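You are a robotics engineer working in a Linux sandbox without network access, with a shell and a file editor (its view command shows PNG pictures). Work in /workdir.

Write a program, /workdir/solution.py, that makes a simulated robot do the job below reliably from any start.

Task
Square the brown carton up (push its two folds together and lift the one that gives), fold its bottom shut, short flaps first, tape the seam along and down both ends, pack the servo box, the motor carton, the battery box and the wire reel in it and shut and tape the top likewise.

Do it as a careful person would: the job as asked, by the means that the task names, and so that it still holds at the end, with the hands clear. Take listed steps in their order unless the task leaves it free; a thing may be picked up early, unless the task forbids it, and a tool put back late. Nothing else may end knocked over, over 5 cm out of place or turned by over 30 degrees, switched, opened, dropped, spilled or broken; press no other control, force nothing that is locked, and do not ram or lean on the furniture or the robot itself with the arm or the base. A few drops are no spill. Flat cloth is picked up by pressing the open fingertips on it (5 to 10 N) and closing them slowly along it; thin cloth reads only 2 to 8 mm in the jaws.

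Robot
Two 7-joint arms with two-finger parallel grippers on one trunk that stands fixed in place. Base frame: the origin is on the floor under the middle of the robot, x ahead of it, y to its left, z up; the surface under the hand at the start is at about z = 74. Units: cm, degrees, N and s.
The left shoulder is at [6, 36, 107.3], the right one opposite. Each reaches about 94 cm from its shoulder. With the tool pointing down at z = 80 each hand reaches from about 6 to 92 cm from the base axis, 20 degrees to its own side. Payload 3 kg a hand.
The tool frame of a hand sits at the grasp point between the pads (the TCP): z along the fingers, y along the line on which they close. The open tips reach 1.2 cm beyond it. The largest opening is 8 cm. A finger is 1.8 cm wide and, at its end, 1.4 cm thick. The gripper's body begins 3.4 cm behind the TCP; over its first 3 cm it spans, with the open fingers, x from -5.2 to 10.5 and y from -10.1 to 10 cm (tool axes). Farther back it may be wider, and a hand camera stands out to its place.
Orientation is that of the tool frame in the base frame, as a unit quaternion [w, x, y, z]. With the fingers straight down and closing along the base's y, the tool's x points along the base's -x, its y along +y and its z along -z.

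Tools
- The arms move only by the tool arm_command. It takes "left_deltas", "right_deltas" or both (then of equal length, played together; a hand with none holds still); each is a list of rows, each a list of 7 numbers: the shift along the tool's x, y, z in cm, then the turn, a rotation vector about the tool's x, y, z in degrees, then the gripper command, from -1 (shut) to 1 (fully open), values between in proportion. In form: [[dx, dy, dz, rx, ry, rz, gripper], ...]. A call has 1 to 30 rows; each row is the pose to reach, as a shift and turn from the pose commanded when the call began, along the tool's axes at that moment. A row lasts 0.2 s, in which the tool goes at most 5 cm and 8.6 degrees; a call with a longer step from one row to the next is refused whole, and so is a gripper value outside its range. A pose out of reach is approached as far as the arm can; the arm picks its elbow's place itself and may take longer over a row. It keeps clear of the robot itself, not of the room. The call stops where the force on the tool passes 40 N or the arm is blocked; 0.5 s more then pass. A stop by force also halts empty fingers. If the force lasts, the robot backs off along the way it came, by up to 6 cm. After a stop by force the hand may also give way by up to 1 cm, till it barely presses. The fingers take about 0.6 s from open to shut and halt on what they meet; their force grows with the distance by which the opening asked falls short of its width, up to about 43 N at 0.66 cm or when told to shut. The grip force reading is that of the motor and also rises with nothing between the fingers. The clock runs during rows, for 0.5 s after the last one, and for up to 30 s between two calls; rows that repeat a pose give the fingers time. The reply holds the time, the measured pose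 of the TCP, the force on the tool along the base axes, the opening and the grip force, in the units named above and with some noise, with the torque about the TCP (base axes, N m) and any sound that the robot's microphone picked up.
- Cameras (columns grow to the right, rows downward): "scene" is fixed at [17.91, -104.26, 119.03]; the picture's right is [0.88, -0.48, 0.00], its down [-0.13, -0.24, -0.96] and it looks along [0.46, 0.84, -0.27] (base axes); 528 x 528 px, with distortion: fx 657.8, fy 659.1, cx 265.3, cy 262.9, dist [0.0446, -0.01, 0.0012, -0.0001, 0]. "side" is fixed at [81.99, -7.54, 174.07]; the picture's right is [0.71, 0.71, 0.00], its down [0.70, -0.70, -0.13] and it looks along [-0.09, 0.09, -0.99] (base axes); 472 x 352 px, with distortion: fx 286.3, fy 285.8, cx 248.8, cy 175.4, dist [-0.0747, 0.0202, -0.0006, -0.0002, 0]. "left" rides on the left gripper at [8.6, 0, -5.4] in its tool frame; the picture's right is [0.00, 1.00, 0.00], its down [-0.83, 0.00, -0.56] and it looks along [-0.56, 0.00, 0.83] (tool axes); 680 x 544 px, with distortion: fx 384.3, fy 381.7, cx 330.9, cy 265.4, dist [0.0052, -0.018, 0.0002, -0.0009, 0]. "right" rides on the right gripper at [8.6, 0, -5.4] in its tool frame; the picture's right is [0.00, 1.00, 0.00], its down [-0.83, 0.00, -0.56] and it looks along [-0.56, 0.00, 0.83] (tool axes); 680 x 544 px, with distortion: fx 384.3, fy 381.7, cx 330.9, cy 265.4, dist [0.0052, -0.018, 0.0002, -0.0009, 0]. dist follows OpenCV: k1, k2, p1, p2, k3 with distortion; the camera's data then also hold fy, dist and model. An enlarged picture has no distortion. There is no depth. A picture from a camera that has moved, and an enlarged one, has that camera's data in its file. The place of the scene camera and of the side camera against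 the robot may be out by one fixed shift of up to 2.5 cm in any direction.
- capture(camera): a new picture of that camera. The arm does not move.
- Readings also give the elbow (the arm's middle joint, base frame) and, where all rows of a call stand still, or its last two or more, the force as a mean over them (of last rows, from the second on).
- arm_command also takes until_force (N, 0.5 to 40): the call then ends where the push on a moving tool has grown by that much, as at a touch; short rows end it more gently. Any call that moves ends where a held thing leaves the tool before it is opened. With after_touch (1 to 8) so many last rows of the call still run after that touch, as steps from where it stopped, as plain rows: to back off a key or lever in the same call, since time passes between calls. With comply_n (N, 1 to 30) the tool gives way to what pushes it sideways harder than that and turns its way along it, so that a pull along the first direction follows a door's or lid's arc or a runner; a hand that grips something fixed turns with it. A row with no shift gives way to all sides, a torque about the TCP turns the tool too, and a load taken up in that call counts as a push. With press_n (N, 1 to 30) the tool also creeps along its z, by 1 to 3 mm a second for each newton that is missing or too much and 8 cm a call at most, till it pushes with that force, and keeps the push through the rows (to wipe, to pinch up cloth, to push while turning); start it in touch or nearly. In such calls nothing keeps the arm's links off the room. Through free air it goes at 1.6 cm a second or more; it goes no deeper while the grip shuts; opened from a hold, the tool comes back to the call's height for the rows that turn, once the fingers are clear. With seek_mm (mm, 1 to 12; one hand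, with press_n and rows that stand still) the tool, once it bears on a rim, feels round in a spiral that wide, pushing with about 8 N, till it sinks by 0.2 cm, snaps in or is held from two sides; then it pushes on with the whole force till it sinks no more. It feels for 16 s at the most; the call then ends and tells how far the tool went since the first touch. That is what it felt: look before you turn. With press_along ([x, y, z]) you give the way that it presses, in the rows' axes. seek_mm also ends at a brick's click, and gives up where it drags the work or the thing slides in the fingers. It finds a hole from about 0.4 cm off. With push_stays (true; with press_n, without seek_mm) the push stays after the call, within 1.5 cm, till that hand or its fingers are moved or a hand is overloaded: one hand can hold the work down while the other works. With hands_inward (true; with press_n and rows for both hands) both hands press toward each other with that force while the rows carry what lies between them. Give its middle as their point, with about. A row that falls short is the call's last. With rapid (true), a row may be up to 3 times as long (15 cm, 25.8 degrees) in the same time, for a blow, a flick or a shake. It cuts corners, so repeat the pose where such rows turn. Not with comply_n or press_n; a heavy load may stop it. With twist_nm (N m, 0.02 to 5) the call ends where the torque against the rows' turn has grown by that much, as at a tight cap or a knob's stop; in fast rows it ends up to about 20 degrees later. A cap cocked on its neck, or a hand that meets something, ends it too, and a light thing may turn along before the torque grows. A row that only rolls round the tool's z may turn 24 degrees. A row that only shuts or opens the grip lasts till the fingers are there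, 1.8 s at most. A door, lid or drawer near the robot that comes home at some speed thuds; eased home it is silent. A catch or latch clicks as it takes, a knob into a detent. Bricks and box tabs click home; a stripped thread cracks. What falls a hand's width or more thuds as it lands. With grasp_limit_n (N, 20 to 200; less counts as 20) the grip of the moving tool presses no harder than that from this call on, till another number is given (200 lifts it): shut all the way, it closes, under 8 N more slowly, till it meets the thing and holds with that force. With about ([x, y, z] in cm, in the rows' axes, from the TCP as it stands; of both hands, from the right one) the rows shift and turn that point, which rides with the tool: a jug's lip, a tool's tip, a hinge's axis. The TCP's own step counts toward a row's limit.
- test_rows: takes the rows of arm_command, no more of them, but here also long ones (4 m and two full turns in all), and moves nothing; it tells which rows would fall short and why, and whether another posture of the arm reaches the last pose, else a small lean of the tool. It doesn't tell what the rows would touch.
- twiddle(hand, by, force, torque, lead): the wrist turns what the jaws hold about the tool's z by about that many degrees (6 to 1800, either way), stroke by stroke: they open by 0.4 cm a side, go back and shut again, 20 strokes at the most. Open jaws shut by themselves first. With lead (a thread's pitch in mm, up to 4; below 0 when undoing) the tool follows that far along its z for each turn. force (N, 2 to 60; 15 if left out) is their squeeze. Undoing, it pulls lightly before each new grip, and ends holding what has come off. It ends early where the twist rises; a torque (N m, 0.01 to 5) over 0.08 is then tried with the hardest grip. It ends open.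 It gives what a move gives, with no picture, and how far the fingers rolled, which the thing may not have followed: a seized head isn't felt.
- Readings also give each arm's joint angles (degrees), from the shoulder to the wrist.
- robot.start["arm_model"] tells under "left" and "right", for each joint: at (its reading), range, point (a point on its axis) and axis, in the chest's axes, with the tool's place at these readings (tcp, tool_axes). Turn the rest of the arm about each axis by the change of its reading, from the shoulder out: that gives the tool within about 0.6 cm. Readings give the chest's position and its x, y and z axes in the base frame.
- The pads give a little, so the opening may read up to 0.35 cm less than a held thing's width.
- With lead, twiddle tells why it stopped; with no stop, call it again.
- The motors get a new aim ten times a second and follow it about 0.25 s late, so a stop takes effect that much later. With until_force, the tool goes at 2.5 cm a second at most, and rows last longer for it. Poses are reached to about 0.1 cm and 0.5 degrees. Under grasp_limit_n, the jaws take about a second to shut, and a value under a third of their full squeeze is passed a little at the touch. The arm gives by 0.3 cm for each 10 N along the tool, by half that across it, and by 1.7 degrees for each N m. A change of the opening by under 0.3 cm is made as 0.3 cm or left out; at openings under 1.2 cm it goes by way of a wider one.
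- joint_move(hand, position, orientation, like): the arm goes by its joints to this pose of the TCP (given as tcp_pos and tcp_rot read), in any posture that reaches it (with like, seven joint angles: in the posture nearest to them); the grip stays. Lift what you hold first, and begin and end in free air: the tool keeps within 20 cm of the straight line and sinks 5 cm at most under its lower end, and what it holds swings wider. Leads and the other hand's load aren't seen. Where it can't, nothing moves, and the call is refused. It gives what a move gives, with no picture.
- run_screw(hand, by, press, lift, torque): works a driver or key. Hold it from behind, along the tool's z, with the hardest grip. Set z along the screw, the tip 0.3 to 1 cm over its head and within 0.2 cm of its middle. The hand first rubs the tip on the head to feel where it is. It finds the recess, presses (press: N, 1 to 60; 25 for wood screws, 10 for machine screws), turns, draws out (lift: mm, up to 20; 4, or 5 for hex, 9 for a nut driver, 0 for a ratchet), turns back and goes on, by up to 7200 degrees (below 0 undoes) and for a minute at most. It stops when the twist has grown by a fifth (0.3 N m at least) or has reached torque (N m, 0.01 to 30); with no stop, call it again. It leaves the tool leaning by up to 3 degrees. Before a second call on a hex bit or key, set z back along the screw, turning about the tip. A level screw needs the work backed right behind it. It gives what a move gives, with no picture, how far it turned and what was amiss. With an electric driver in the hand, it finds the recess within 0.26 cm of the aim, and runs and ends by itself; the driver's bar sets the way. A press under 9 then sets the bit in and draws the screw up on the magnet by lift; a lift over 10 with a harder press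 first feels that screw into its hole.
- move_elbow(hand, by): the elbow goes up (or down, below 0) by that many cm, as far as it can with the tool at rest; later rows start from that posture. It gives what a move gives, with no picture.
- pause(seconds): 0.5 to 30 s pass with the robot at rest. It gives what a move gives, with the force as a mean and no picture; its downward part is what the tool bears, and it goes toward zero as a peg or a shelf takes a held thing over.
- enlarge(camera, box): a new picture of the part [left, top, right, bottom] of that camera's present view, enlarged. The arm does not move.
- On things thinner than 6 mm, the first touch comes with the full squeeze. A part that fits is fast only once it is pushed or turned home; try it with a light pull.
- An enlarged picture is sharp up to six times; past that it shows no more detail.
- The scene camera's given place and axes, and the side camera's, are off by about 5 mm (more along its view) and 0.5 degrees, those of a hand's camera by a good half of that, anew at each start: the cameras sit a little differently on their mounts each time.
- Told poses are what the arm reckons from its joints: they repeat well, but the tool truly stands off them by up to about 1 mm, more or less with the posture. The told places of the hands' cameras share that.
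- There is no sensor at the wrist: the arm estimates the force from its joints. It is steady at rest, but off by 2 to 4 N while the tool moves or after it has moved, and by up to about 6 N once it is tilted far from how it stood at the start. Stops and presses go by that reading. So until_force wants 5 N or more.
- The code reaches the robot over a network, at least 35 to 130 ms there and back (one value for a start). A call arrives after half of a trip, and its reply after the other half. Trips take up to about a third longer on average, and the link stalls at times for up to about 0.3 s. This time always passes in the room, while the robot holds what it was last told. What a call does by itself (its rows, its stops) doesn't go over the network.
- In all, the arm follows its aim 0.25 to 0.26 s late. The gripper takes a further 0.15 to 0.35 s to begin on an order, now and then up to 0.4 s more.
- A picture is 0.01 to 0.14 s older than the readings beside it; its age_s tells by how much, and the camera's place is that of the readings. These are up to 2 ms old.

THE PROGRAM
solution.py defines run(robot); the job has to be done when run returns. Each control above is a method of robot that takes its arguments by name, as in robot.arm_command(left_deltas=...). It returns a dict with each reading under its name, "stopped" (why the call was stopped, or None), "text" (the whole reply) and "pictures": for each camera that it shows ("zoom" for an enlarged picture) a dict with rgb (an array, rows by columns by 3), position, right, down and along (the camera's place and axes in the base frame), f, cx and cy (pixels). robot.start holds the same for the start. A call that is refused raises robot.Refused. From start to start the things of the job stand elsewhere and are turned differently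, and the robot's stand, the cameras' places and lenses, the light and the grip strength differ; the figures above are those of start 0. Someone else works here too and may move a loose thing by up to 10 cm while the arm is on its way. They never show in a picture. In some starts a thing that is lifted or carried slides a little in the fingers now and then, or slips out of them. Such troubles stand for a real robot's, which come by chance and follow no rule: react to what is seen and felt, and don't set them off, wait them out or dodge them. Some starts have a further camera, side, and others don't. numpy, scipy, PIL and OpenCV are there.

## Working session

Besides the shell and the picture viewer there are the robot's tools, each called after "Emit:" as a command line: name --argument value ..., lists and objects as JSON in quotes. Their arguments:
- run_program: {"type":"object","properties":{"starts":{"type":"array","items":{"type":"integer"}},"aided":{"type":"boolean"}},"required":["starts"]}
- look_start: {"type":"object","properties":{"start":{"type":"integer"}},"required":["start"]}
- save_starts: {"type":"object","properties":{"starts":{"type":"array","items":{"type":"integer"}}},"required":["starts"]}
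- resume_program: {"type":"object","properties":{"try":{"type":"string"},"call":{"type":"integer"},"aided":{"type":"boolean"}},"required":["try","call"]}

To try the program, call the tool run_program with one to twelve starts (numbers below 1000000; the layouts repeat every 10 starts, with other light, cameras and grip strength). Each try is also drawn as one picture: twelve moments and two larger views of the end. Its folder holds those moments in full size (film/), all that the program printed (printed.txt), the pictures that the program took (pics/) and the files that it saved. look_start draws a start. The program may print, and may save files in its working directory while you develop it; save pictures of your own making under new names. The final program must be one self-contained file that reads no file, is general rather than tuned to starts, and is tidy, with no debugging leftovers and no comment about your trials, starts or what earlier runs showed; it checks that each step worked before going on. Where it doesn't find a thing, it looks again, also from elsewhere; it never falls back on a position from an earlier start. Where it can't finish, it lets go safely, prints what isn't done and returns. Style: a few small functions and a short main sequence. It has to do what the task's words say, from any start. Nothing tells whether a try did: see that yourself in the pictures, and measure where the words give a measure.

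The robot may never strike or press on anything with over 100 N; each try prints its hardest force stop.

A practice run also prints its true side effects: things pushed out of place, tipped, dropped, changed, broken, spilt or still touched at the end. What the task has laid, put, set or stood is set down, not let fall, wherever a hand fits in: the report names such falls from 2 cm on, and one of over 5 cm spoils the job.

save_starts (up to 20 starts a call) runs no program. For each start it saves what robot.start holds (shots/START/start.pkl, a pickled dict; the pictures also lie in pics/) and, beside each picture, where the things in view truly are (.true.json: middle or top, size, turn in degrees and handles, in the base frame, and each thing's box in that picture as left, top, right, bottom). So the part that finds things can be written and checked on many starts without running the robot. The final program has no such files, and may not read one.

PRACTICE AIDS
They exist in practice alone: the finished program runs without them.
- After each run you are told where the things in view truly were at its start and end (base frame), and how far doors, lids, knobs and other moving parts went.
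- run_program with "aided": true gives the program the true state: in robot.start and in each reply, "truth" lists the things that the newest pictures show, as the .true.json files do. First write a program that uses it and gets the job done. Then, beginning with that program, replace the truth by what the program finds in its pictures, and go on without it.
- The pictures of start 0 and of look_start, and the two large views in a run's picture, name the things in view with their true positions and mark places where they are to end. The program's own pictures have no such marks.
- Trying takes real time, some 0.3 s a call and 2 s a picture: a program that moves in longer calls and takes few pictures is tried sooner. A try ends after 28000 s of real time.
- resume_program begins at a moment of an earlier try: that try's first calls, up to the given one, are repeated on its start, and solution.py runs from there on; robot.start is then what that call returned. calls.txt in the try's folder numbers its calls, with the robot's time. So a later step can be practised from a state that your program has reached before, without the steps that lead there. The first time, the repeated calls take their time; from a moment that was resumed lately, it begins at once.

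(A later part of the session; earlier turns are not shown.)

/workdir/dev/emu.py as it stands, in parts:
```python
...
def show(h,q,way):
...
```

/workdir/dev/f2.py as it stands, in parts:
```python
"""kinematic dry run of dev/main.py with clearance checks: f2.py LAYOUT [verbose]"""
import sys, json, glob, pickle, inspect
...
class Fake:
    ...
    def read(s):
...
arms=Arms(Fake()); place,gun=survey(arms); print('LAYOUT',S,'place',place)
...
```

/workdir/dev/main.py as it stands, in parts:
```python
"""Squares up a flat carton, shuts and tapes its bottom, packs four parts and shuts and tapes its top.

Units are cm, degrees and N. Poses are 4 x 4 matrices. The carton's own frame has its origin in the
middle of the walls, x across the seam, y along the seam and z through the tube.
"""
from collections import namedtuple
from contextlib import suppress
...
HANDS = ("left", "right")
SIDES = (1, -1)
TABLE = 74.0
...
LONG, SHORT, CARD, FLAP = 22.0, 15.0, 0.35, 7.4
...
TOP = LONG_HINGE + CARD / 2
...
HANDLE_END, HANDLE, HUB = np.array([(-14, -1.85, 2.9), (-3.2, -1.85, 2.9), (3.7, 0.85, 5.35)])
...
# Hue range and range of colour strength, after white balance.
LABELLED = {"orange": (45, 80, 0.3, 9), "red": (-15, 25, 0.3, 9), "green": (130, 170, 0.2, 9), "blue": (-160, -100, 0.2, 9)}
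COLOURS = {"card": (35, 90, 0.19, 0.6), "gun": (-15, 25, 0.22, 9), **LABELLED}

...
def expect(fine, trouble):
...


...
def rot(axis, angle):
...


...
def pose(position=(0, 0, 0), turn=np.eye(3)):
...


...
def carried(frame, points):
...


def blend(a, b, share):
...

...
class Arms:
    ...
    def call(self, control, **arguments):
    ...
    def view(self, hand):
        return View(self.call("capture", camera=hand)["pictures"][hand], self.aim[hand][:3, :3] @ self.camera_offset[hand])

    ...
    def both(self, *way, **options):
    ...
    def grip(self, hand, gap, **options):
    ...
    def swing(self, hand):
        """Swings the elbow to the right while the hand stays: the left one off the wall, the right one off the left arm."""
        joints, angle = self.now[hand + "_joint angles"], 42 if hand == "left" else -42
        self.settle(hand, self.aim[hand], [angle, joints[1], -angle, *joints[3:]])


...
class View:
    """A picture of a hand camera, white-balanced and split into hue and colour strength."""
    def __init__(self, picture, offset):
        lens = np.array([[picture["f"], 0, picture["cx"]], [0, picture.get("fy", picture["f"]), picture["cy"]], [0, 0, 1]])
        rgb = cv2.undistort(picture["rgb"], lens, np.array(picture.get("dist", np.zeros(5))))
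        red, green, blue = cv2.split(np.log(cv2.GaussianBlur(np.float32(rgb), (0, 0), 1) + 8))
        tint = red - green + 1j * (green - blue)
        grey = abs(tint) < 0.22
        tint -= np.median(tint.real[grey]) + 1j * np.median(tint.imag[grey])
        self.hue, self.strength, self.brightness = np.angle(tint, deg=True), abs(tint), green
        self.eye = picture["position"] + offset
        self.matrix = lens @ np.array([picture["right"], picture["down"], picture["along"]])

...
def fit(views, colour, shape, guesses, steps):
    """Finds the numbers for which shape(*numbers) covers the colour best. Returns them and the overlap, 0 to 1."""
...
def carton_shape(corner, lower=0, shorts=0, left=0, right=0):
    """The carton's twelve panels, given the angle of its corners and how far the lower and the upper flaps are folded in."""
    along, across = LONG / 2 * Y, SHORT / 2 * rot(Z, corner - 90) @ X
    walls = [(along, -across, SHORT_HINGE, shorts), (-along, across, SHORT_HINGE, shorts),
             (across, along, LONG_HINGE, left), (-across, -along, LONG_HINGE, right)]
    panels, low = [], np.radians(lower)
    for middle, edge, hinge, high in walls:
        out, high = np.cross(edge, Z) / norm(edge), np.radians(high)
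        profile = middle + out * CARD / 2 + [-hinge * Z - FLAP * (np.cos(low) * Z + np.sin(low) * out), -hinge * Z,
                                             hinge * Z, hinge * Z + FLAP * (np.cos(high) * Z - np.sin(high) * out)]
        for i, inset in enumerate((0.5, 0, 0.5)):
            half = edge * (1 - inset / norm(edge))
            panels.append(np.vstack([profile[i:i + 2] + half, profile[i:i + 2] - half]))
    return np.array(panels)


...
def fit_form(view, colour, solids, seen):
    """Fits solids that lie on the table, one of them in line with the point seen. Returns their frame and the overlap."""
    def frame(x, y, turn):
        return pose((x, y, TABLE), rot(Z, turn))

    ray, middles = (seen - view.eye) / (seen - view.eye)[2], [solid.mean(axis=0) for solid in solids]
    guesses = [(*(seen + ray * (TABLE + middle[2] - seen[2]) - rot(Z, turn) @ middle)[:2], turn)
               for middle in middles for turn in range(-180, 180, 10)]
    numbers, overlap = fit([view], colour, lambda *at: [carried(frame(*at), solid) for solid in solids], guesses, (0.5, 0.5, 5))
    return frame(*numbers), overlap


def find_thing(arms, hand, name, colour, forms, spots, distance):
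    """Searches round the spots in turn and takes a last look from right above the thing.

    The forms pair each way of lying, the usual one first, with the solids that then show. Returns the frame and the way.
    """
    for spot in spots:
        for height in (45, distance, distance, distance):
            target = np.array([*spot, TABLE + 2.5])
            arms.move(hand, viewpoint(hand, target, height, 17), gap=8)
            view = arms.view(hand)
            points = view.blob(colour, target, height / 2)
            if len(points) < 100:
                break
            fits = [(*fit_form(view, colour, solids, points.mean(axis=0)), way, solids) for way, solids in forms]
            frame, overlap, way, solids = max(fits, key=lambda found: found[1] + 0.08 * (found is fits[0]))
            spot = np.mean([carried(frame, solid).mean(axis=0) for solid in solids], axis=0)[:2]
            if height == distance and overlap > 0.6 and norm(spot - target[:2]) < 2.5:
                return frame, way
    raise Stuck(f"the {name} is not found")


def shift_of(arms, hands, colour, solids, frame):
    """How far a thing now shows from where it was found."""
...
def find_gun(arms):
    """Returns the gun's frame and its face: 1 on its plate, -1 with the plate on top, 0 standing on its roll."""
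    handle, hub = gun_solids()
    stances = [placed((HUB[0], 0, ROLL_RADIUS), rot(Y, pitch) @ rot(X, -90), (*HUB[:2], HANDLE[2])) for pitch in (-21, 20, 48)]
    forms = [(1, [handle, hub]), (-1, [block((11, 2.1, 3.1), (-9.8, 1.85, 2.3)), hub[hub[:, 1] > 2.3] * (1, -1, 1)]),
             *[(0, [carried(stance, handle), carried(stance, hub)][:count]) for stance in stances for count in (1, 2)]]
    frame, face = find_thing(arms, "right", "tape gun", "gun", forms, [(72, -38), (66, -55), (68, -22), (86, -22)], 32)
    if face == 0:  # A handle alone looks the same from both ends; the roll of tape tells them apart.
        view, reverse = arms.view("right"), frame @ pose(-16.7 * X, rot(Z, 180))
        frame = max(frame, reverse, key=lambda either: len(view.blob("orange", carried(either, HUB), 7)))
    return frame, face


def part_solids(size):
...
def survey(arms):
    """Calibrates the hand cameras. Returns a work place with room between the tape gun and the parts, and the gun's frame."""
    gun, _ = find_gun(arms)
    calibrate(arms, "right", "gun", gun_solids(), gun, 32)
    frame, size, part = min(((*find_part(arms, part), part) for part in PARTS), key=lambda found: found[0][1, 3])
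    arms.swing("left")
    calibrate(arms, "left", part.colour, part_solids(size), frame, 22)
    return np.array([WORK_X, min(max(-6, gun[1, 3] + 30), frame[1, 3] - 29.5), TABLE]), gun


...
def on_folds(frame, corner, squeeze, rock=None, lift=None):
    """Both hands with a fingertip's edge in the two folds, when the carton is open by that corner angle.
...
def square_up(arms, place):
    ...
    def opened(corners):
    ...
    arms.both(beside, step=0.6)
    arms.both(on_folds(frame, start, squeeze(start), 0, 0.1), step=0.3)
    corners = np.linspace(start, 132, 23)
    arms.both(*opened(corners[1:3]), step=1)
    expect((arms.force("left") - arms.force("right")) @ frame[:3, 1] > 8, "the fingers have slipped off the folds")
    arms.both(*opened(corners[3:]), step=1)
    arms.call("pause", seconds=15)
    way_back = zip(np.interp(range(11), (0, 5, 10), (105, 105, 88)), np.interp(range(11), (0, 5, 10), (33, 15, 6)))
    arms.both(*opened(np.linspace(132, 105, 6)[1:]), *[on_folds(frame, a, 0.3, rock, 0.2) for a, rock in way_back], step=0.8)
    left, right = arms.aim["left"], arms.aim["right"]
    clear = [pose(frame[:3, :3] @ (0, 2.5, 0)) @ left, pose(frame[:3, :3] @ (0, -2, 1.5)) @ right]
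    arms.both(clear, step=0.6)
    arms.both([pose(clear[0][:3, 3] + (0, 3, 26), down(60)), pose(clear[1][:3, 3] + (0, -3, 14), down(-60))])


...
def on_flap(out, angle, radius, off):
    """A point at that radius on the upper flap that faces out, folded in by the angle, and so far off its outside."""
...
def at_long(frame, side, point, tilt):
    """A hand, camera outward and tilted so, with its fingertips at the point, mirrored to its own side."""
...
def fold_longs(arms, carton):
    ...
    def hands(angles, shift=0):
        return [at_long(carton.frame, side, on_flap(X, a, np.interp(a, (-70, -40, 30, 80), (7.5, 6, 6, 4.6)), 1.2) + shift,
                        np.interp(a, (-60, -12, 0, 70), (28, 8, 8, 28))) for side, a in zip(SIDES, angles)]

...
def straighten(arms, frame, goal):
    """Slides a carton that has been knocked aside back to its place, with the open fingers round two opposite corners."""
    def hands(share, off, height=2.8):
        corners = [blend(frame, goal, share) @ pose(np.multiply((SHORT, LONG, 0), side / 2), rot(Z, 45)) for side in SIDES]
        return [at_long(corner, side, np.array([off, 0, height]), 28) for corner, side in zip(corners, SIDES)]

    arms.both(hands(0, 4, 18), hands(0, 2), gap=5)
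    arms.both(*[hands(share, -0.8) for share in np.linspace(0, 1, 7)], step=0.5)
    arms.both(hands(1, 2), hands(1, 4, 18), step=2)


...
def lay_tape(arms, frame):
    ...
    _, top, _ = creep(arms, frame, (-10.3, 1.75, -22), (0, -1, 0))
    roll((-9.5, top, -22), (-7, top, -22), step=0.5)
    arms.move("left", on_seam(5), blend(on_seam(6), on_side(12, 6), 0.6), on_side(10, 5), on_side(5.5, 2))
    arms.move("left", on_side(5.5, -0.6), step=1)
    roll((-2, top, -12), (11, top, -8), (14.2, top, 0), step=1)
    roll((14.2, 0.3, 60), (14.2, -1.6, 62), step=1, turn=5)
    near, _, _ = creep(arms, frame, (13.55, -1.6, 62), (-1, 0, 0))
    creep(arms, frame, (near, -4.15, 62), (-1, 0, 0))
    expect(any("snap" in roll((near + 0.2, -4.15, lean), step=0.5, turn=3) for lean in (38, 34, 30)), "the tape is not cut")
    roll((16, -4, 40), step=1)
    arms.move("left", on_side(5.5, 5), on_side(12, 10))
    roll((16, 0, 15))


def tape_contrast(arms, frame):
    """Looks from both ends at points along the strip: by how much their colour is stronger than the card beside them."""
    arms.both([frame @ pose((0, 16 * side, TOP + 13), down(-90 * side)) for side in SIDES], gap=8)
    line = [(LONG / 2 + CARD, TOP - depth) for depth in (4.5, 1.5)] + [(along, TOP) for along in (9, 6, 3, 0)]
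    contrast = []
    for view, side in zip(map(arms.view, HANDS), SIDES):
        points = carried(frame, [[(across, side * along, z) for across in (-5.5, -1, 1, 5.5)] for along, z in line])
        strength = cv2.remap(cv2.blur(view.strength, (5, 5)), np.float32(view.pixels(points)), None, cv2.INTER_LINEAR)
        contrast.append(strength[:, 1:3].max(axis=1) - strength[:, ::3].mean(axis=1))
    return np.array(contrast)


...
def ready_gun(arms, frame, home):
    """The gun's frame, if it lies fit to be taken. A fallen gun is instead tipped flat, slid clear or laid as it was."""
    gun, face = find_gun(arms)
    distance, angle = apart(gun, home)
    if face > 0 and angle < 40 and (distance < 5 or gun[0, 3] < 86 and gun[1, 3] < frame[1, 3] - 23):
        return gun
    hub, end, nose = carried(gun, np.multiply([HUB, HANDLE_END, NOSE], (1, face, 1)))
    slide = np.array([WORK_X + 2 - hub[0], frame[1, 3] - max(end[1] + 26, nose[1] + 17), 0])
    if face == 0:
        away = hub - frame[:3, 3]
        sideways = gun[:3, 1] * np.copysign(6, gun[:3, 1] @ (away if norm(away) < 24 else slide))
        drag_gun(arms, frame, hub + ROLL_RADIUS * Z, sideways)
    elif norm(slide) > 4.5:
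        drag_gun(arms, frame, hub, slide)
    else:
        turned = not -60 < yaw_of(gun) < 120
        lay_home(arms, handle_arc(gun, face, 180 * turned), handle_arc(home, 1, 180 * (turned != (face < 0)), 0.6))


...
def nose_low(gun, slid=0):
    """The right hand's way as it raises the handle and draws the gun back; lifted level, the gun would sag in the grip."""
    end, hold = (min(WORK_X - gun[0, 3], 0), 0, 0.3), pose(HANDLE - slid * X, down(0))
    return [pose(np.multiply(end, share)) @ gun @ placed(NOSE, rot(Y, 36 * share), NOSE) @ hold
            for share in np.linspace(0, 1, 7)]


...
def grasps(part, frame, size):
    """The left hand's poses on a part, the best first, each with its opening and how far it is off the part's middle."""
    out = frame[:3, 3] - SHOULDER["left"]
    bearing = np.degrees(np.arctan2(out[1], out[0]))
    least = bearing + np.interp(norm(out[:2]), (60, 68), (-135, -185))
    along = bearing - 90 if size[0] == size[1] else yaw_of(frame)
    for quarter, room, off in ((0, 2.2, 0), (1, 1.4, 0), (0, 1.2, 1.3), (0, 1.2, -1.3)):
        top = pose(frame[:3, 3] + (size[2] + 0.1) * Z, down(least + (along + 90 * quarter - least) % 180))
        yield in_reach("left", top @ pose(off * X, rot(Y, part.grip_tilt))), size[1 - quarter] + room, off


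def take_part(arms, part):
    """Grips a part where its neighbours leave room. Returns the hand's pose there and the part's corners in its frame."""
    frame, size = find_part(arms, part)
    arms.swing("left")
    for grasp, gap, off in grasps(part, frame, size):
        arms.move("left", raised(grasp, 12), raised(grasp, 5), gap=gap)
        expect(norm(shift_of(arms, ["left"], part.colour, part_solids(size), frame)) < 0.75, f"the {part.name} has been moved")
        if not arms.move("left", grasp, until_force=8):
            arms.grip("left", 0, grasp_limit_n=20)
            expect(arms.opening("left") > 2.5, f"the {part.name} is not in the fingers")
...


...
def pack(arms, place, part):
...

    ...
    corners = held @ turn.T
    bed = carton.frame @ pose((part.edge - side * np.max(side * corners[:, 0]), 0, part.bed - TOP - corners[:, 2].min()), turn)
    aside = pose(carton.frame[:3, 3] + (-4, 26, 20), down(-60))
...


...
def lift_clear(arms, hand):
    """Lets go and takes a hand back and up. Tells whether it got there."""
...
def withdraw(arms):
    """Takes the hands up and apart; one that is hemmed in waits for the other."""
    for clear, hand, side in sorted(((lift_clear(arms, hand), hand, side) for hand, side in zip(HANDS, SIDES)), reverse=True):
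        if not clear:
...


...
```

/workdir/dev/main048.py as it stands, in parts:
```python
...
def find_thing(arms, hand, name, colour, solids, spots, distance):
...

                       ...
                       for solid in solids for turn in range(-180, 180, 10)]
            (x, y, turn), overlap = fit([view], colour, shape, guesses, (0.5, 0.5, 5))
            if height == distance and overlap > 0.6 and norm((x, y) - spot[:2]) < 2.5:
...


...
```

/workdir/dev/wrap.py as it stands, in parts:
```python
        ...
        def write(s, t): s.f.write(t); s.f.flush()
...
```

```bash
cd /workdir; python3 - <<'E'
s=open('dev/main.py').read()
def rep(a,b):
    global s
    assert s.count(a)==1,a
    s=s.replace(a,b)
rep('''"""Squares up a flat carton, shuts and tapes its bottom, packs four parts and shuts and tapes its top.

Units''','''"""Squares up a flat carton, shuts and tapes its bottom, packs four parts and shuts and tapes its top.

Each step of the plan first looks with the hand cameras. It returns a result when it sees its work done;
otherwise it acts and is called again, so that the next look checks what it did.

Units''')
rep('''LABELLED = {"orange": (45, 80, 0.3, 9), "red": (-15, 25, 0.3, 9), "green": (130, 170, 0.2, 9), "blue": (-160, -100, 0.2, 9)}''',
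'''LABELLED = {"orange": (45, 80, 0.3, 9), "red": (-15, 25, 0.3, 9),
            "green": (130, 170, 0.2, 9), "blue": (-160, -100, 0.2, 9)}''')
rep('''        return View(self.call("capture", camera=hand)["pictures"][hand], self.aim[hand][:3, :3] @ self.camera_offset[hand])''',
'''        picture = self.call("capture", camera=hand)["pictures"][hand]
        return View(picture, self.aim[hand][:3, :3] @ self.camera_offset[hand])''')
rep('''"""Swings the elbow to the right while the hand stays: the left one off the wall, the right one off the left arm."""''',
'''"""Swings only the elbow to the right: the left one off the wall, the right one off the left arm."""''')
rep('''        lens = np.array([[picture["f"], 0, picture["cx"]], [0, picture.get("fy", picture["f"]), picture["cy"]], [0, 0, 1]])''',
'''        fx, fy = picture["f"], picture.get("fy", picture["f"])
        lens = np.array([[fx, 0, picture["cx"]], [0, fy, picture["cy"]], [0, 0, 1]])''')
rep('''"""The carton's twelve panels, given the angle of its corners and how far the lower and the upper flaps are folded in."""''',
'''"""The carton's twelve panels, given the angle of its corners and how far its flaps are folded in."""''')
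rep('''"""Fits solids that lie on the table, one of them in line with the point seen. Returns their frame and the overlap."""''',
'''"""Fits solids on the table, one of them in line with the point seen. Returns their frame and the overlap."""''')
rep('''        return pose((x, y, TABLE), rot(Z, turn))

    ray,''','''        return pose((x, y, TABLE), rot(Z, turn))

    def shape(*at):
        return [carried(frame(*at), solid) for solid in solids]

    ray,''')
rep('''fit([view], colour, lambda *at: [carried(frame(*at), solid) for solid in solids], guesses, (0.5, 0.5, 5))''',
'''fit([view], colour, shape, guesses, (0.5, 0.5, 5))''')
rep('''The forms pair each way of lying, the usual one first, with the solids that then show. Returns the frame and the way.''',
'''The forms pair each way of lying, the usual one first, with the solids that show. Returns the frame and the way.''')
rep('''(*HUB[:2], HANDLE[2])) for pitch in (-21, 20, 48)]''','''(*HUB[:2], HANDLE[2]))
               for pitch in (-21, 20, 48)]''')
rep('''"""Calibrates the hand cameras. Returns a work place with room between the tape gun and the parts, and the gun's frame."""''',
'''"""Calibrates the hand cameras. Returns a work place between the tape gun and the parts, and the gun's frame."""''')
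rep('''    arms.both(*opened(np.linspace(132, 105, 6)[1:]), *[on_folds(frame, a, 0.3, rock, 0.2) for a, rock in way_back], step=0.8)''',
'''    arms.both(*opened(np.linspace(132, 105, 6)[1:]),
              *[on_folds(frame, corner, 0.3, rock, 0.2) for corner, rock in way_back], step=0.8)''')
rep('''        return [at_long(carton.frame, side, on_flap(X, a, np.interp(a, (-70, -40, 30, 80), (7.5, 6, 6, 4.6)), 1.2) + shift,
                        np.interp(a, (-60, -12, 0, 70), (28, 8, 8, 28))) for side, a in zip(SIDES, angles)]''',
'''        radii = np.interp(angles, (-70, -40, 30, 80), (7.5, 6, 6, 4.6))
        tilts = np.interp(angles, (-60, -12, 0, 70), (28, 8, 8, 28))
        return [at_long(carton.frame, side, on_flap(X, angle, radius, 1.2) + shift, tilt)
                for side, angle, radius, tilt in zip(SIDES, angles, radii, tilts)]''')
rep('''"""Slides a carton that has been knocked aside back to its place, with the open fingers round two opposite corners."""''',
'''"""Slides a carton that has been knocked aside back, with the open fingers round two opposite corners."""''')
rep('''        corners = [blend(frame, goal, share) @ pose(np.multiply((SHORT, LONG, 0), side / 2), rot(Z, 45)) for side in SIDES]''',
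'''        middle = blend(frame, goal, share)
        corners = [middle @ pose(np.multiply((SHORT, LONG, 0), side / 2), rot(Z, 45)) for side in SIDES]''')
rep('''    expect(any("snap" in roll((near + 0.2, -4.15, lean), step=0.5, turn=3) for lean in (38, 34, 30)), "the tape is not cut")''',
'''    cut = any("snap" in roll((near + 0.2, -4.15, lean), step=0.5, turn=3) for lean in (38, 34, 30))
    expect(cut, "the tape is not cut")''')
rep('''"""Looks from both ends at points along the strip: by how much their colour is stronger than the card beside them."""''',
'''"""Looks from both ends at points along the strip: how much stronger their colour is than the card beside them."""''')
rep('''"""The gun's frame, if it lies fit to be taken. A fallen gun is instead tipped flat, slid clear or laid as it was."""''',
'''"""The gun's frame, if it lies fit to be taken. A fallen gun is instead tipped flat, slid clear or laid home."""''')
rep('''"""The right hand's way as it raises the handle and draws the gun back; lifted level, the gun would sag in the grip."""''',
'''"""The right hand's way as it raises the handle and draws the gun back; lifted level, the gun would sag."""''')
rep('''"""The left hand's poses on a part, the best first, each with its opening and how far it is off the part's middle."""''',
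'''"""The left hand's poses on a part, the best first, each with its opening and its distance from the middle."""''')
rep('''"""Grips a part where its neighbours leave room. Returns the hand's pose there and the part's corners in its frame."""''',
'''"""Grips a part where its neighbours leave room. Returns the hand's pose and the part's corners in its frame."""''')
rep('''        expect(norm(shift_of(arms, ["left"], part.colour, part_solids(size), frame)) < 0.75, f"the {part.name} has been moved")''',
'''        shift = shift_of(arms, ["left"], part.colour, part_solids(size), frame)
        expect(norm(shift) < 0.75, f"the {part.name} has been moved")''')
rep('''    bed = carton.frame @ pose((part.edge - side * np.max(side * corners[:, 0]), 0, part.bed - TOP - corners[:, 2].min()), turn)''',
'''    across, height = part.edge - side * np.max(side * corners[:, 0]), part.bed - TOP - corners[:, 2].min()
    bed = carton.frame @ pose((across, 0, height), turn)''')
rep('''    for clear, hand, side in sorted(((lift_clear(arms, hand), hand, side) for hand, side in zip(HANDS, SIDES)), reverse=True):''',
'''    lifted = [(lift_clear(arms, hand), hand, side) for hand, side in zip(HANDS, SIDES)]
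    for clear, hand, side in sorted(lifted, reverse=True):''')
open('dev/main.py','w').write(s)
E
awk '{ if (length($0)>120) print FNR": "$0}' dev/main.py; for l in 0 6; do timeout 250 python3 dev/f2.py $l 2>&1 | tail -4; done; FALL=1 STR=1 timeout 250 python3 dev/f2.py 3 2>&1 | tail -4
```

```text
    grip_handle:801 r finger roll 0.7 ; r roll 0.7 7;
    grip_handle:802 r finger handle -0.5 ; r roll 0.7 6; r finger roll 0.8 ;
    tape:903 r roll 0.7 6;
time 593
    grip_handle:801 r finger roll 0.7 ; r roll 0.7 7;
    grip_handle:802 r finger handle -0.5 ; r roll 0.7 6; r finger roll 0.8 ;
    tape:903 r roll 0.7 6;
time 586
FALL 135 1
    lay_home:834 r J6 5.6 ;
FALL 135 -1
    lay_home:834 r J6 2.0 ;
```

```bash
cd /workdir; cp dev/main.py solution.py; cp dev/main.py dev/main067.py
```

```text
(no output)
```

Emit:
run_program --starts '[110,111,112,113,114,115,116,117,118,119,120,121]'

```text
start 110: the program ran to its end; ended at 740 s after 405 calls; force stops 0; side effects: none; picture: runs/067_start110/film.png
truly, at the start (base frame, cm): brown carton middle [75.6, -4.7, 74.2], turned -91.0 degrees; servo box middle [78.6, 14.7, 76.1], turned -175.0 degrees; brown carton inside top [71.1, -4.7, 81.8], turned -91.0 degrees; motor carton middle [69.8, 14.8, 75.9], turned -93.0 degrees; battery box middle [78.4, 25.4, 76.0], turned 176.0 degrees; wire reel middle [69.4, 25.4, 76.0], turned -179.0 degrees; spares tray middle [74.1, 20.1, 74.6], turned -179.0 degrees; brown carton back bottom flap middle [66.4, -19.6, 75.1], turned to 0.0 degrees (shut 90.0, open 0.0); brown carton right bottom flap middle [66.8, -23.1, 74.4], turned to -0.0 degrees (shut 90.0, open 0.0); brown carton left bottom flap middle [67.1, -1.1, 74.8], turned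 to 0.0 degrees (shut 90.0, open 0.0); brown carton front bottom flap middle [66.7, -4.6, 74.2], turned to 0.0 degrees (shut 90.0, open 0.0); brown carton back wall middle [75.3, -19.7, 75.1], turned to 178.0 degrees (shut 90.0, open 0.0); brown carton left wall middle [75.6, -1.2, 74.8], turned to 2.0 degrees (shut 90.0, open 0.0); brown carton right wall middle [75.3, -23.2, 74.4], turned to 2.0 degrees (shut 90.0, open 0.0)
truly, at the end (base frame, cm): brown carton middle [66.2, -7.2, 79.2], turned -20.0 degrees; servo box middle [65.2, -10.6, 76.0], turned -110.0 degrees; brown carton inside top [63.6, -14.4, 74.8], turned -20.0 degrees; motor carton middle [62.6, -17.8, 75.8], turned 70.0 degrees; battery box middle [62.5, -17.8, 78.9], turned 70.0 degrees; wire reel middle [65.1, -10.9, 79.3], turned 171.0 degrees; red tape gun middle [76.9, -40.7, 76.9], turned -13.0 degrees; brown carton right top flap middle [70.6, -17.0, 83.9], turned to 89.7 degrees (shut 90.0, open 0.0); brown carton back top flap middle [62.4, -18.1, 84.3], turned to 89.6 degrees (shut 90.0, open 0.0); brown carton right wall middle [74.2, -18.2, 79.2], turned to 89.2 degrees (shut 90.0, open 0.0); brown carton back wall middle [61.1, -21.7, 79.2], turned to 90.8 degrees (shut 90.0, open 0.0); brown carton front top flap middle [64.9, -10.8, 84.3], turned to 89.8 degrees (shut 90.0, open 0.0); brown carton back bottom flap middle [62.4, -18.1, 74.2], turned to 90.0 degrees (shut 90.0, open 0.0); brown carton left top flap middle [56.7, -11.9, 83.9], turned to 89.8 degrees (shut 90.0, open 0.0); brown carton front bottom flap middle [64.9, -10.8, 74.2], turned to 90.0 degrees (shut 90.0, open 0.0); carton leaflet middle [106.7, -18.2, 87.3], turned -96.0 degrees
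truly, parts that move: brown carton back bottom flap turns from 90 (shut) to 0 (open) degrees: 0 at the start, -2.3 to 90.3 on the way, 90 at the end; brown carton right bottom flap turns from 90 (shut) to 0 (open) degrees: -0 at the start, -0 to 149 on the way, 89.7 at the end; brown carton left bottom flap turns from 90 (shut) to 0 (open) degrees: 0 at the start, 0 to 147.9 on the way, 89.7 at the end; brown carton front bottom flap turns from 90 (shut) to 0 (open) degrees: 0 at the start, 0 to 90.3 on the way, 90 at the end; brown carton back wall turns from 90 (shut) to 0 (open) degrees: 178 at the start, 45 to 178 on the way, 90.8 at the end; brown carton left wall turns from 90 (shut) to 0 (open) degrees: 2 at the start, 2 to 135 on the way, 89.2 at the end; brown carton right wall turns from 90 (shut) to 0 (open) degrees: 2 at the start, 2 to 135 on the way, 89.2 at the end; brown carton back top flap turns from 90 (shut) to 0 (open) degrees: 0 at the start, -114.7 to 90.3 on the way, 89.6 at the end
Done: the carton is packed and taped.

start 111: the program ran to its end; ended at 881 s after 474 calls; force stops 0; side effects: none; picture: runs/067_start111/film.png
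truly, at the start (base frame, cm): brown carton middle [71.0, 4.3, 74.2], turned -91.0 degrees; servo box middle [78.6, 33.8, 76.1], turned -99.0 degrees; brown carton inside top [66.6, 4.4, 81.8], turned -91.0 degrees; motor carton middle [76.3, 25.3, 75.9], turned -17.0 degrees; battery box middle [68.2, 36.3, 76.0], turned -108.0 degrees; wire reel middle [65.9, 27.6, 76.0], turned -103.0 degrees; brown carton left bottom flap middle [62.6, 7.9, 74.8], turned to 0.0 degrees (shut 90.0, open 0.0); spares tray middle [72.2, 30.8, 74.6], turned -103.0 degrees; brown carton back bottom flap middle [61.9, -10.6, 75.1], turned to 0.0 degrees (shut 90.0, open 0.0); brown carton right bottom flap middle [62.2, -14.1, 74.4], turned to -0.0 degrees (shut 90.0, open 0.0); brown carton front bottom flap middle [62.1, 4.4, 74.2], turned to 0.0 degrees (shut 90.0, open 0.0); brown carton left wall middle [71.1, 7.8, 74.8], turned to 2.0 degrees (shut 90.0, open 0.0); brown carton back wall middle [70.8, -10.7, 75.1], turned to 178.0 degrees (shut 90.0, open 0.0)
truly, at the end (base frame, cm): brown carton middle [67.5, 1.0, 79.2], turned -22.0 degrees; servo box middle [66.4, -2.5, 76.0], turned -112.0 degrees; brown carton inside top [64.7, -6.1, 74.8], turned -22.0 degrees; motor carton middle [63.4, -9.5, 75.8], turned 68.0 degrees; battery box middle [63.4, -9.6, 78.9], turned 67.0 degrees; wire reel middle [66.4, -2.6, 79.3], turned -117.0 degrees; red tape gun middle [70.6, -35.8, 76.9], turned 4.0 degrees; brown carton back top flap middle [63.5, -9.8, 84.3], turned to 90.2 degrees (shut 90.0, open 0.0); brown carton right top flap middle [71.6, -9.0, 83.9], turned to 90.0 degrees (shut 90.0, open 0.0); brown carton back wall middle [62.1, -13.4, 79.2], turned to 91.3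 degrees (shut 90.0, open 0.0); brown carton right wall middle [75.2, -10.4, 79.2], turned to 88.7 degrees (shut 90.0, open 0.0); brown carton front top flap middle [66.1, -2.5, 84.3], turned to 90.3 degrees (shut 90.0, open 0.0); brown carton back bottom flap middle [63.5, -9.8, 74.2], turned to 90.0 degrees (shut 90.0, open 0.0); brown carton left top flap middle [58.0, -3.3, 83.9], turned to 90.0 degrees (shut 90.0, open 0.0); brown carton left wall middle [54.4, -2.0, 79.2], turned to 88.7 degrees (shut 90.0, open 0.0); brown carton front bottom flap middle [66.1, -2.5, 74.2], turned to 90.0 degrees (shut 90.0, open 0.0)
truly, parts that move: brown carton left bottom flap turns from 90 (shut) to 0 (open) degrees: 0 at the start, 0 to 144 on the way, 89.7 at the end; brown carton back bottom flap turns from 90 (shut) to 0 (open) degrees: 0 at the start, -2.3 to 90.3 on the way, 90 at the end; brown carton right bottom flap turns from 90 (shut) to 0 (open) degrees: -0 at the start, -0 to 151.2 on the way, 89.7 at the end; brown carton front bottom flap turns from 90 (shut) to 0 (open) degrees: 0 at the start, 0 to 90.3 on the way, 90 at the end; brown carton left wall turns from 90 (shut) to 0 (open) degrees: 2 at the start, 2 to 135 on the way, 88.7 at the end; brown carton back wall turns from 90 (shut) to 0 (open) degrees: 178 at the start, 45 to 178 on the way, 91.3 at the end; brown carton right wall turns from 90 (shut) to 0 (open) degrees: 2 at the start, 2 to 135 on the way, 88.7 at the end; brown carton right top flap turns from 90 (shut) to 0 (open) degrees: -0 at the start, -67.9 to 145.2 on the way, 90 at the end
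tape the bottom: stopped in row 30 (right hand): the held thing left the tool; the commanded pose is now the measured one
Done: the carton is packed and taped.

start 112: the program ran to its end; ended at 761 s after 405 calls; force stops 0; side effects: none; picture: runs/067_start112/film.png
truly, at the start (base frame, cm): brown carton middle [74.2, 1.3, 74.2], turned -103.0 degrees; servo box middle [72.0, 25.1, 76.1], turned 99.0 degrees; brown carton inside top [69.9, 2.3, 81.8], turned -103.0 degrees; motor carton middle [71.5, 33.9, 75.9], turned -179.0 degrees; battery box middle [82.6, 26.0, 76.0], turned 90.0 degrees; wire reel middle [82.1, 35.0, 76.0], turned 95.0 degrees; brown carton back bottom flap middle [62.2, -11.3, 75.1], turned to 0.0 degrees (shut 90.0, open 0.0); brown carton right bottom flap middle [61.8, -14.8, 74.4], turned to -0.0 degrees (shut 90.0, open 0.0); brown carton back wall middle [70.9, -13.3, 75.1], turned to 178.0 degrees (shut 90.0, open 0.0); brown carton right wall middle [70.1, -16.7, 74.4], turned to 2.0 degrees (shut 90.0, open 0.0); brown carton right top flap middle [78.4, -18.6, 74.4], turned to -0.0 degrees (shut 90.0, open 0.0); brown carton back top flap middle [79.6, -15.2, 75.1], turned to 0.0 degrees (shut 90.0, open 0.0); brown carton front bottom flap middle [65.6, 3.3, 74.2], turned to 0.0 degrees (shut 90.0, open 0.0); red tape gun middle [74.7, -38.0, 76.9], turned 7.0 degrees; brown carton left bottom flap middle [66.7, 6.7, 74.8], turned to 0.0 degrees (shut 90.0, open 0.0); spares tray middle [77.1, 29.9, 74.6], turned 95.0 degrees
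truly, at the end (base frame, cm): brown carton middle [67.7, 0.7, 79.2], turned -20.0 degrees; servo box middle [66.6, -2.8, 76.0], turned 71.0 degrees; brown carton inside top [65.2, -6.5, 74.8], turned -20.0 degrees; motor carton middle [64.2, -10.0, 75.8], turned -109.0 degrees; battery box middle [64.2, -9.8, 78.9], turned -109.0 degrees; wire reel middle [66.7, -3.0, 79.3], turned 76.0 degrees; red tape gun middle [75.0, -38.3, 76.9], turned 7.0 degrees; brown carton right top flap middle [72.1, -9.1, 83.9], turned to 90.0 degrees (shut 90.0, open 0.0); brown carton back top flap middle [64.0, -10.2, 84.3], turned to 90.2 degrees (shut 90.0, open 0.0); brown carton back wall middle [62.7, -13.8, 79.2], turned to 90.5 degrees (shut 90.0, open 0.0); brown carton right wall middle [75.8, -10.3, 79.2], turned to 89.5 degrees (shut 90.0, open 0.0); teal t-shirt middle [93.3, -55.7, 78.4], its own corners (two of the hem, then the upper outer ends) [[92.4, -46.3, 74.4], [95.2, -56.7, 74.2], [80.4, -47.6, 75.2], [99.2, -48.8, 74.1]], the middle of its top edge [90.0, -66.7, 74.4], 12% lying open; brown carton front top flap middle [66.5, -2.9, 84.3], turned to 90.3 degrees (shut 90.0, open 0.0); brown carton right bottom flap middle [72.1, -9.1, 74.5], turned to 89.7 degrees (shut 90.0, open 0.0); brown carton back bottom flap middle [64.0, -10.2, 74.2], turned to 90.0 degrees (shut 90.0, open 0.0); brown carton left top flap middle [58.3, -4.1, 83.9], turned to 90.0 degrees (shut 90.0, open 0.0)
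truly, parts that move: brown carton back bottom flap turns from 90 (shut) to 0 (open) degrees: 0 at the start, -2.3 to 90.3 on the way, 90 at the end; brown carton right bottom flap turns from 90 (shut) to 0 (open) degrees: -0 at the start, -0 to 144 on the way, 89.7 at the end; brown carton back wall turns from 90 (shut) to 0 (open) degrees: 178 at the start, 45 to 178 on the way, 90.5 at the end; brown carton right wall turns from 90 (shut) to 0 (open) degrees: 2 at the start, 2 to 135 on the way, 89.5 at the end; brown carton right top flap turns from 90 (shut) to 0 (open) degrees: -0 at the start, -68.2 to 148.6 on the way, 90 at the end; brown carton back top flap turns from 90 (shut) to 0 (open) degrees: 0 at the start, -114.5 to 90.3 on the way, 90.2 at the end; brown carton front bottom flap turns from 90 (shut) to 0 (open) degrees: 0 at the start, 0 to 90.4 on the way, 90 at the end; brown carton left bottom flap turns from 90 (shut) to 0 (open) degrees: 0 at the start, 0 to 151.3 on the way, 89.7 at the end
Done: the carton is packed and taped.

start 113: the program ran to its end; ended at 768 s after 410 calls; force stops 0; side effects: none; picture: runs/067_start113/film.png
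truly, at the start (base frame, cm): brown carton middle [67.0, 2.4, 74.2], turned -81.0 degrees; servo box middle [74.5, 27.1, 76.1], turned -174.0 degrees; brown carton inside top [62.6, 1.7, 81.8], turned -81.0 degrees; motor carton middle [65.7, 27.0, 75.9], turned -92.0 degrees; battery box middle [74.1, 37.8, 76.0], turned 177.0 degrees; wire reel middle [65.1, 37.6, 76.0], turned -178.0 degrees; brown carton back wall middle [69.4, -12.4, 75.1], turned to 178.0 degrees (shut 90.0, open 0.0); brown carton back bottom flap middle [60.7, -13.8, 75.1], turned to 0.0 degrees (shut 90.0, open 0.0); brown carton left wall middle [66.4, 5.9, 74.8], turned to 2.0 degrees (shut 90.0, open 0.0); brown carton front bottom flap middle [58.2, 1.0, 74.2], turned to 0.0 degrees (shut 90.0, open 0.0); brown carton right wall middle [70.0, -15.9, 74.4], turned to 2.0 degrees (shut 90.0, open 0.0); brown carton left bottom flap middle [58.0, 4.5, 74.8], turned to 0.0 degrees (shut 90.0, open 0.0); brown carton back top flap middle [78.2, -10.9, 75.1], turned to 0.0 degrees (shut 90.0, open 0.0); brown carton right bottom flap middle [61.6, -17.2, 74.4], turned to -0.0 degrees (shut 90.0, open 0.0); brown carton front top flap middle [75.7, 3.9, 74.2], turned to 0.0 degrees (shut 90.0, open 0.0); brown carton left top flap middle [74.8, 7.3, 74.8], turned to 0.0 degrees (shut 90.0, open 0.0)
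truly, at the end (base frame, cm): brown carton middle [67.1, 4.6, 79.2], turned -20.0 degrees; servo box middle [65.9, 1.0, 76.0], turned -110.0 degrees; brown carton inside top [64.4, -2.7, 74.8], turned -20.0 degrees; motor carton middle [63.4, -6.0, 75.8], turned 70.0 degrees; battery box middle [63.3, -6.2, 78.9], turned 71.0 degrees; wire reel middle [65.9, 0.7, 79.3], turned 160.0 degrees; red tape gun middle [73.3, -32.1, 76.9], turned 3.0 degrees; brown carton right top flap middle [71.4, -5.2, 83.9], turned to 90.0 degrees (shut 90.0, open 0.0); brown carton back top flap middle [63.2, -6.3, 84.3], turned to 90.2 degrees (shut 90.0, open 0.0); brown carton back wall middle [61.9, -9.9, 79.2], turned to 90.4 degrees (shut 90.0, open 0.0); brown carton right wall middle [75.0, -6.5, 79.2], turned to 89.6 degrees (shut 90.0, open 0.0); brown carton front top flap middle [65.8, 1.0, 84.3], turned to 90.3 degrees (shut 90.0, open 0.0); brown carton back bottom flap middle [63.2, -6.3, 74.2], turned to 90.0 degrees (shut 90.0, open 0.0); brown carton left top flap middle [57.6, -0.2, 83.9], turned to 90.0 degrees (shut 90.0, open 0.0); teal t-shirt middle [93.2, -50.7, 78.4], its own corners (two of the hem, then the upper outer ends) [[92.4, -41.3, 74.4], [95.2, -51.8, 74.2], [80.3, -42.7, 75.2], [99.2, -43.8, 74.1]], the middle of its top edge [90.0, -61.8, 74.4], 12% lying open; brown carton front bottom flap middle [65.8, 1.0, 74.2], turned to 90.0 degrees (shut 90.0, open 0.0)
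truly, parts that move: brown carton back wall turns from 90 (shut) to 0 (open) degrees: 178 at the start, 45 to 178 on the way, 90.4 at the end; brown carton back bottom flap turns from 90 (shut) to 0 (open) degrees: 0 at the start, -2.2 to 90.4 on the way, 90 at the end; brown carton left wall turns from 90 (shut) to 0 (open) degrees: 2 at the start, 2 to 135 on the way, 89.6 at the end; brown carton front bottom flap turns from 90 (shut) to 0 (open) degrees: 0 at the start, 0 to 90.4 on the way, 90 at the end; brown carton right wall turns from 90 (shut) to 0 (open) degrees: 2 at the start, 2 to 135 on the way, 89.6 at the end; brown carton left bottom flap turns from 90 (shut) to 0 (open) degrees: 0 at the start, 0 to 142.8 on the way, 89.7 at the end; brown carton back top flap turns from 90 (shut) to 0 (open) degrees: 0 at the start, -114.9 to 90.3 on the way, 90.2 at the end; brown carton right bottom flap turns from 90 (shut) to 0 (open) degrees: -0 at the start, -0 to 153.4 on the way, 89.7 at the end
Done: the carton is packed and taped.

start 114: the program ran to its end; ended at 770 s after 409 calls; force stops 0; side effects: none; picture: runs/067_start114/film.png
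truly, at the start (base frame, cm): brown carton middle [68.0, 4.9, 74.2], turned -69.0 degrees; servo box middle [78.4, 28.1, 76.1], turned 176.0 degrees; brown carton inside top [63.8, 3.3, 81.8], turned -69.0 degrees; motor carton middle [69.7, 29.5, 75.9], turned -102.0 degrees; battery box middle [79.9, 38.7, 76.0], turned 167.0 degrees; wire reel middle [71.0, 40.1, 76.0], turned 172.0 degrees; brown carton front bottom flap middle [59.7, 1.8, 74.2], turned to 0.0 degrees (shut 90.0, open 0.0); brown carton left bottom flap middle [58.8, 5.2, 74.8], turned to 0.0 degrees (shut 90.0, open 0.0); brown carton back bottom flap middle [65.0, -12.3, 75.1], turned to 0.0 degrees (shut 90.0, open 0.0); brown carton right bottom flap middle [66.6, -15.4, 74.4], turned to -0.0 degrees (shut 90.0, open 0.0); brown carton left wall middle [66.7, 8.2, 74.8], turned to 2.0 degrees (shut 90.0, open 0.0); brown carton back wall middle [73.3, -9.1, 75.1], turned to 178.0 degrees (shut 90.0, open 0.0); brown carton left top flap middle [74.7, 11.2, 74.8], turned to 0.0 degrees (shut 90.0, open 0.0); brown carton front top flap middle [76.3, 8.1, 74.2], turned to 0.0 degrees (shut 90.0, open 0.0); brown carton back top flap middle [81.6, -5.9, 75.1], turned to 0.0 degrees (shut 90.0, open 0.0); red tape gun middle [73.5, -27.1, 76.9], turned 3.0 degrees
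truly, at the end (base frame, cm): brown carton middle [67.0, 6.3, 79.2], turned -20.0 degrees; servo box middle [65.9, 2.7, 76.0], turned -111.0 degrees; brown carton inside top [64.4, -0.9, 74.8], turned -20.0 degrees; motor carton middle [63.4, -4.3, 75.8], turned 70.0 degrees; battery box middle [63.2, -4.5, 78.9], turned -111.0 degrees; wire reel middle [65.8, 2.3, 79.3], turned 149.0 degrees; red tape gun middle [73.1, -27.1, 76.9], turned 3.0 degrees; brown carton right top flap middle [71.3, -3.5, 83.9], turned to 90.0 degrees (shut 90.0, open 0.0); brown carton back top flap middle [63.2, -4.6, 84.3], turned to 90.2 degrees (shut 90.0, open 0.0); brown carton back wall middle [61.9, -8.1, 79.2], turned to 90.7 degrees (shut 90.0, open 0.0); brown carton right wall middle [74.9, -4.8, 79.2], turned to 89.3 degrees (shut 90.0, open 0.0); brown carton front top flap middle [65.7, 2.8, 84.3], turned to 90.3 degrees (shut 90.0, open 0.0); brown carton left top flap middle [57.6, 1.7, 83.9], turned to 90.0 degrees (shut 90.0, open 0.0); brown carton back bottom flap middle [63.2, -4.6, 74.2], turned to 90.0 degrees (shut 90.0, open 0.0); brown carton front bottom flap middle [65.7, 2.8, 74.2], turned to 90.0 degrees (shut 90.0, open 0.0); brown carton left wall middle [54.0, 3.0, 79.2], turned to 89.3 degrees (shut 90.0, open 0.0)
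truly, parts that move: brown carton front bottom flap turns from 90 (shut) to 0 (open) degrees: 0 at the start, 0 to 90.3 on the way, 90 at the end; brown carton left bottom flap turns from 90 (shut) to 0 (open) degrees: 0 at the start, 0 to 148 on the way, 89.7 at the end; brown carton back bottom flap turns from 90 (shut) to 0 (open) degrees: 0 at the start, -2.2 to 90.3 on the way, 90 at the end; brown carton right bottom flap turns from 90 (shut) to 0 (open) degrees: -0 at the start, -0 to 148.8 on the way, 89.7 at the end; brown carton left wall turns from 90 (shut) to 0 (open) degrees: 2 at the start, 2 to 135 on the way, 89.3 at the end; brown carton back wall turns from 90 (shut) to 0 (open) degrees: 178 at the start, 45 to 178 on the way, 90.7 at the end; brown carton left top flap turns from 90 (shut) to 0 (open) degrees: 0 at the start, -61.8 to 147 on the way, 90 at the end; brown carton front top flap turns from 90 (shut) to 0 (open) degrees: 0 at the start, -114.3 to 90.3 on the way, 90.3 at the end
Done: the carton is packed and taped.

start 115: the program ran to its end; ended at 786 s after 411 calls; force stops 0; side effects: none; picture: runs/067_start115/film.png
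truly, at the start (base frame, cm): brown carton middle [74.5, 2.2, 74.2], turned -104.0 degrees; servo box middle [68.8, 35.2, 76.1], turned 128.0 degrees; brown carton inside top [70.2, 3.2, 81.8], turned -104.0 degrees; motor carton middle [64.1, 42.7, 75.9], turned -150.0 degrees; battery box middle [77.7, 41.1, 76.0], turned 119.0 degrees; wire reel middle [72.8, 48.7, 76.0], turned 124.0 degrees; brown carton front bottom flap middle [65.9, 4.2, 74.2], turned to 0.0 degrees (shut 90.0, open 0.0); brown carton back bottom flap middle [62.4, -10.3, 75.1], turned to 0.0 degrees (shut 90.0, open 0.0); brown carton left bottom flap middle [67.1, 7.6, 74.8], turned to 0.0 degrees (shut 90.0, open 0.0); brown carton back wall middle [71.0, -12.4, 75.1], turned to 178.0 degrees (shut 90.0, open 0.0); brown carton left wall middle [75.3, 5.6, 74.8], turned to 2.0 degrees (shut 90.0, open 0.0); spares tray middle [70.9, 41.9, 74.6], turned 124.0 degrees; brown carton right bottom flap middle [61.9, -13.9, 74.4], turned to -0.0 degrees (shut 90.0, open 0.0); brown carton right wall middle [70.2, -15.9, 74.4], turned to 2.0 degrees (shut 90.0, open 0.0); brown carton front top flap middle [83.1, 0.1, 74.2], turned to 0.0 degrees (shut 90.0, open 0.0); brown carton back top flap middle [79.6, -14.5, 75.1], turned to 0.0 degrees (shut 90.0, open 0.0)
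truly, at the end (base frame, cm): brown carton middle [67.6, 3.7, 79.2], turned -20.0 degrees; servo box middle [66.5, 0.1, 76.0], turned 70.0 degrees; brown carton inside top [64.9, -3.5, 74.8], turned -20.0 degrees; motor carton middle [63.7, -6.8, 75.8], turned -110.0 degrees; battery box middle [63.8, -6.9, 78.9], turned -111.0 degrees; wire reel middle [66.4, 0.0, 79.3], turned 93.0 degrees; red tape gun middle [71.9, -34.0, 76.9], turned 0.0 degrees; brown carton back top flap middle [63.7, -7.1, 84.3], turned to 90.2 degrees (shut 90.0, open 0.0); brown carton right top flap middle [71.9, -6.1, 83.9], turned to 90.0 degrees (shut 90.0, open 0.0); brown carton back wall middle [62.3, -10.7, 79.2], turned to 90.5 degrees (shut 90.0, open 0.0); brown carton right wall middle [75.4, -7.4, 79.2], turned to 89.5 degrees (shut 90.0, open 0.0); brown carton front top flap middle [66.2, 0.2, 84.3], turned to 90.3 degrees (shut 90.0, open 0.0); brown carton back bottom flap middle [63.7, -7.1, 74.2], turned to 90.0 degrees (shut 90.0, open 0.0); brown carton left top flap middle [58.0, -0.9, 83.9], turned to 90.0 degrees (shut 90.0, open 0.0); teal t-shirt middle [93.3, -50.7, 78.4], its own corners (two of the hem, then the upper outer ends) [[92.4, -41.3, 74.4], [95.2, -51.7, 74.2], [80.4, -42.6, 75.2], [99.2, -43.8, 74.1]], the middle of its top edge [90.0, -61.7, 74.4], 12% lying open; brown carton front bottom flap middle [66.2, 0.2, 74.2], turned to 90.0 degrees (shut 90.0, open 0.0)
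truly, parts that move: brown carton front bottom flap turns from 90 (shut) to 0 (open) degrees: 0 at the start, 0 to 90.3 on the way, 90 at the end; brown carton back bottom flap turns from 90 (shut) to 0 (open) degrees: 0 at the start, -2.2 to 90.3 on the way, 90 at the end; brown carton left bottom flap turns from 90 (shut) to 0 (open) degrees: 0 at the start, 0 to 144.6 on the way, 89.7 at the end; brown carton back wall turns from 90 (shut) to 0 (open) degrees: 178 at the start, 45 to 178 on the way, 90.5 at the end; brown carton left wall turns from 90 (shut) to 0 (open) degrees: 2 at the start, 2 to 135 on the way, 89.5 at the end; brown carton right bottom flap turns from 90 (shut) to 0 (open) degrees: -0 at the start, -0 to 149.9 on the way, 89.7 at the end; brown carton right wall turns from 90 (shut) to 0 (open) degrees: 2 at the start, 2 to 135 on the way, 89.5 at the end; brown carton front top flap turns from 90 (shut) to 0 (open) degrees: 0 at the start, -114 to 90.3 on the way, 90.3 at the end
Done: the carton is packed and taped.

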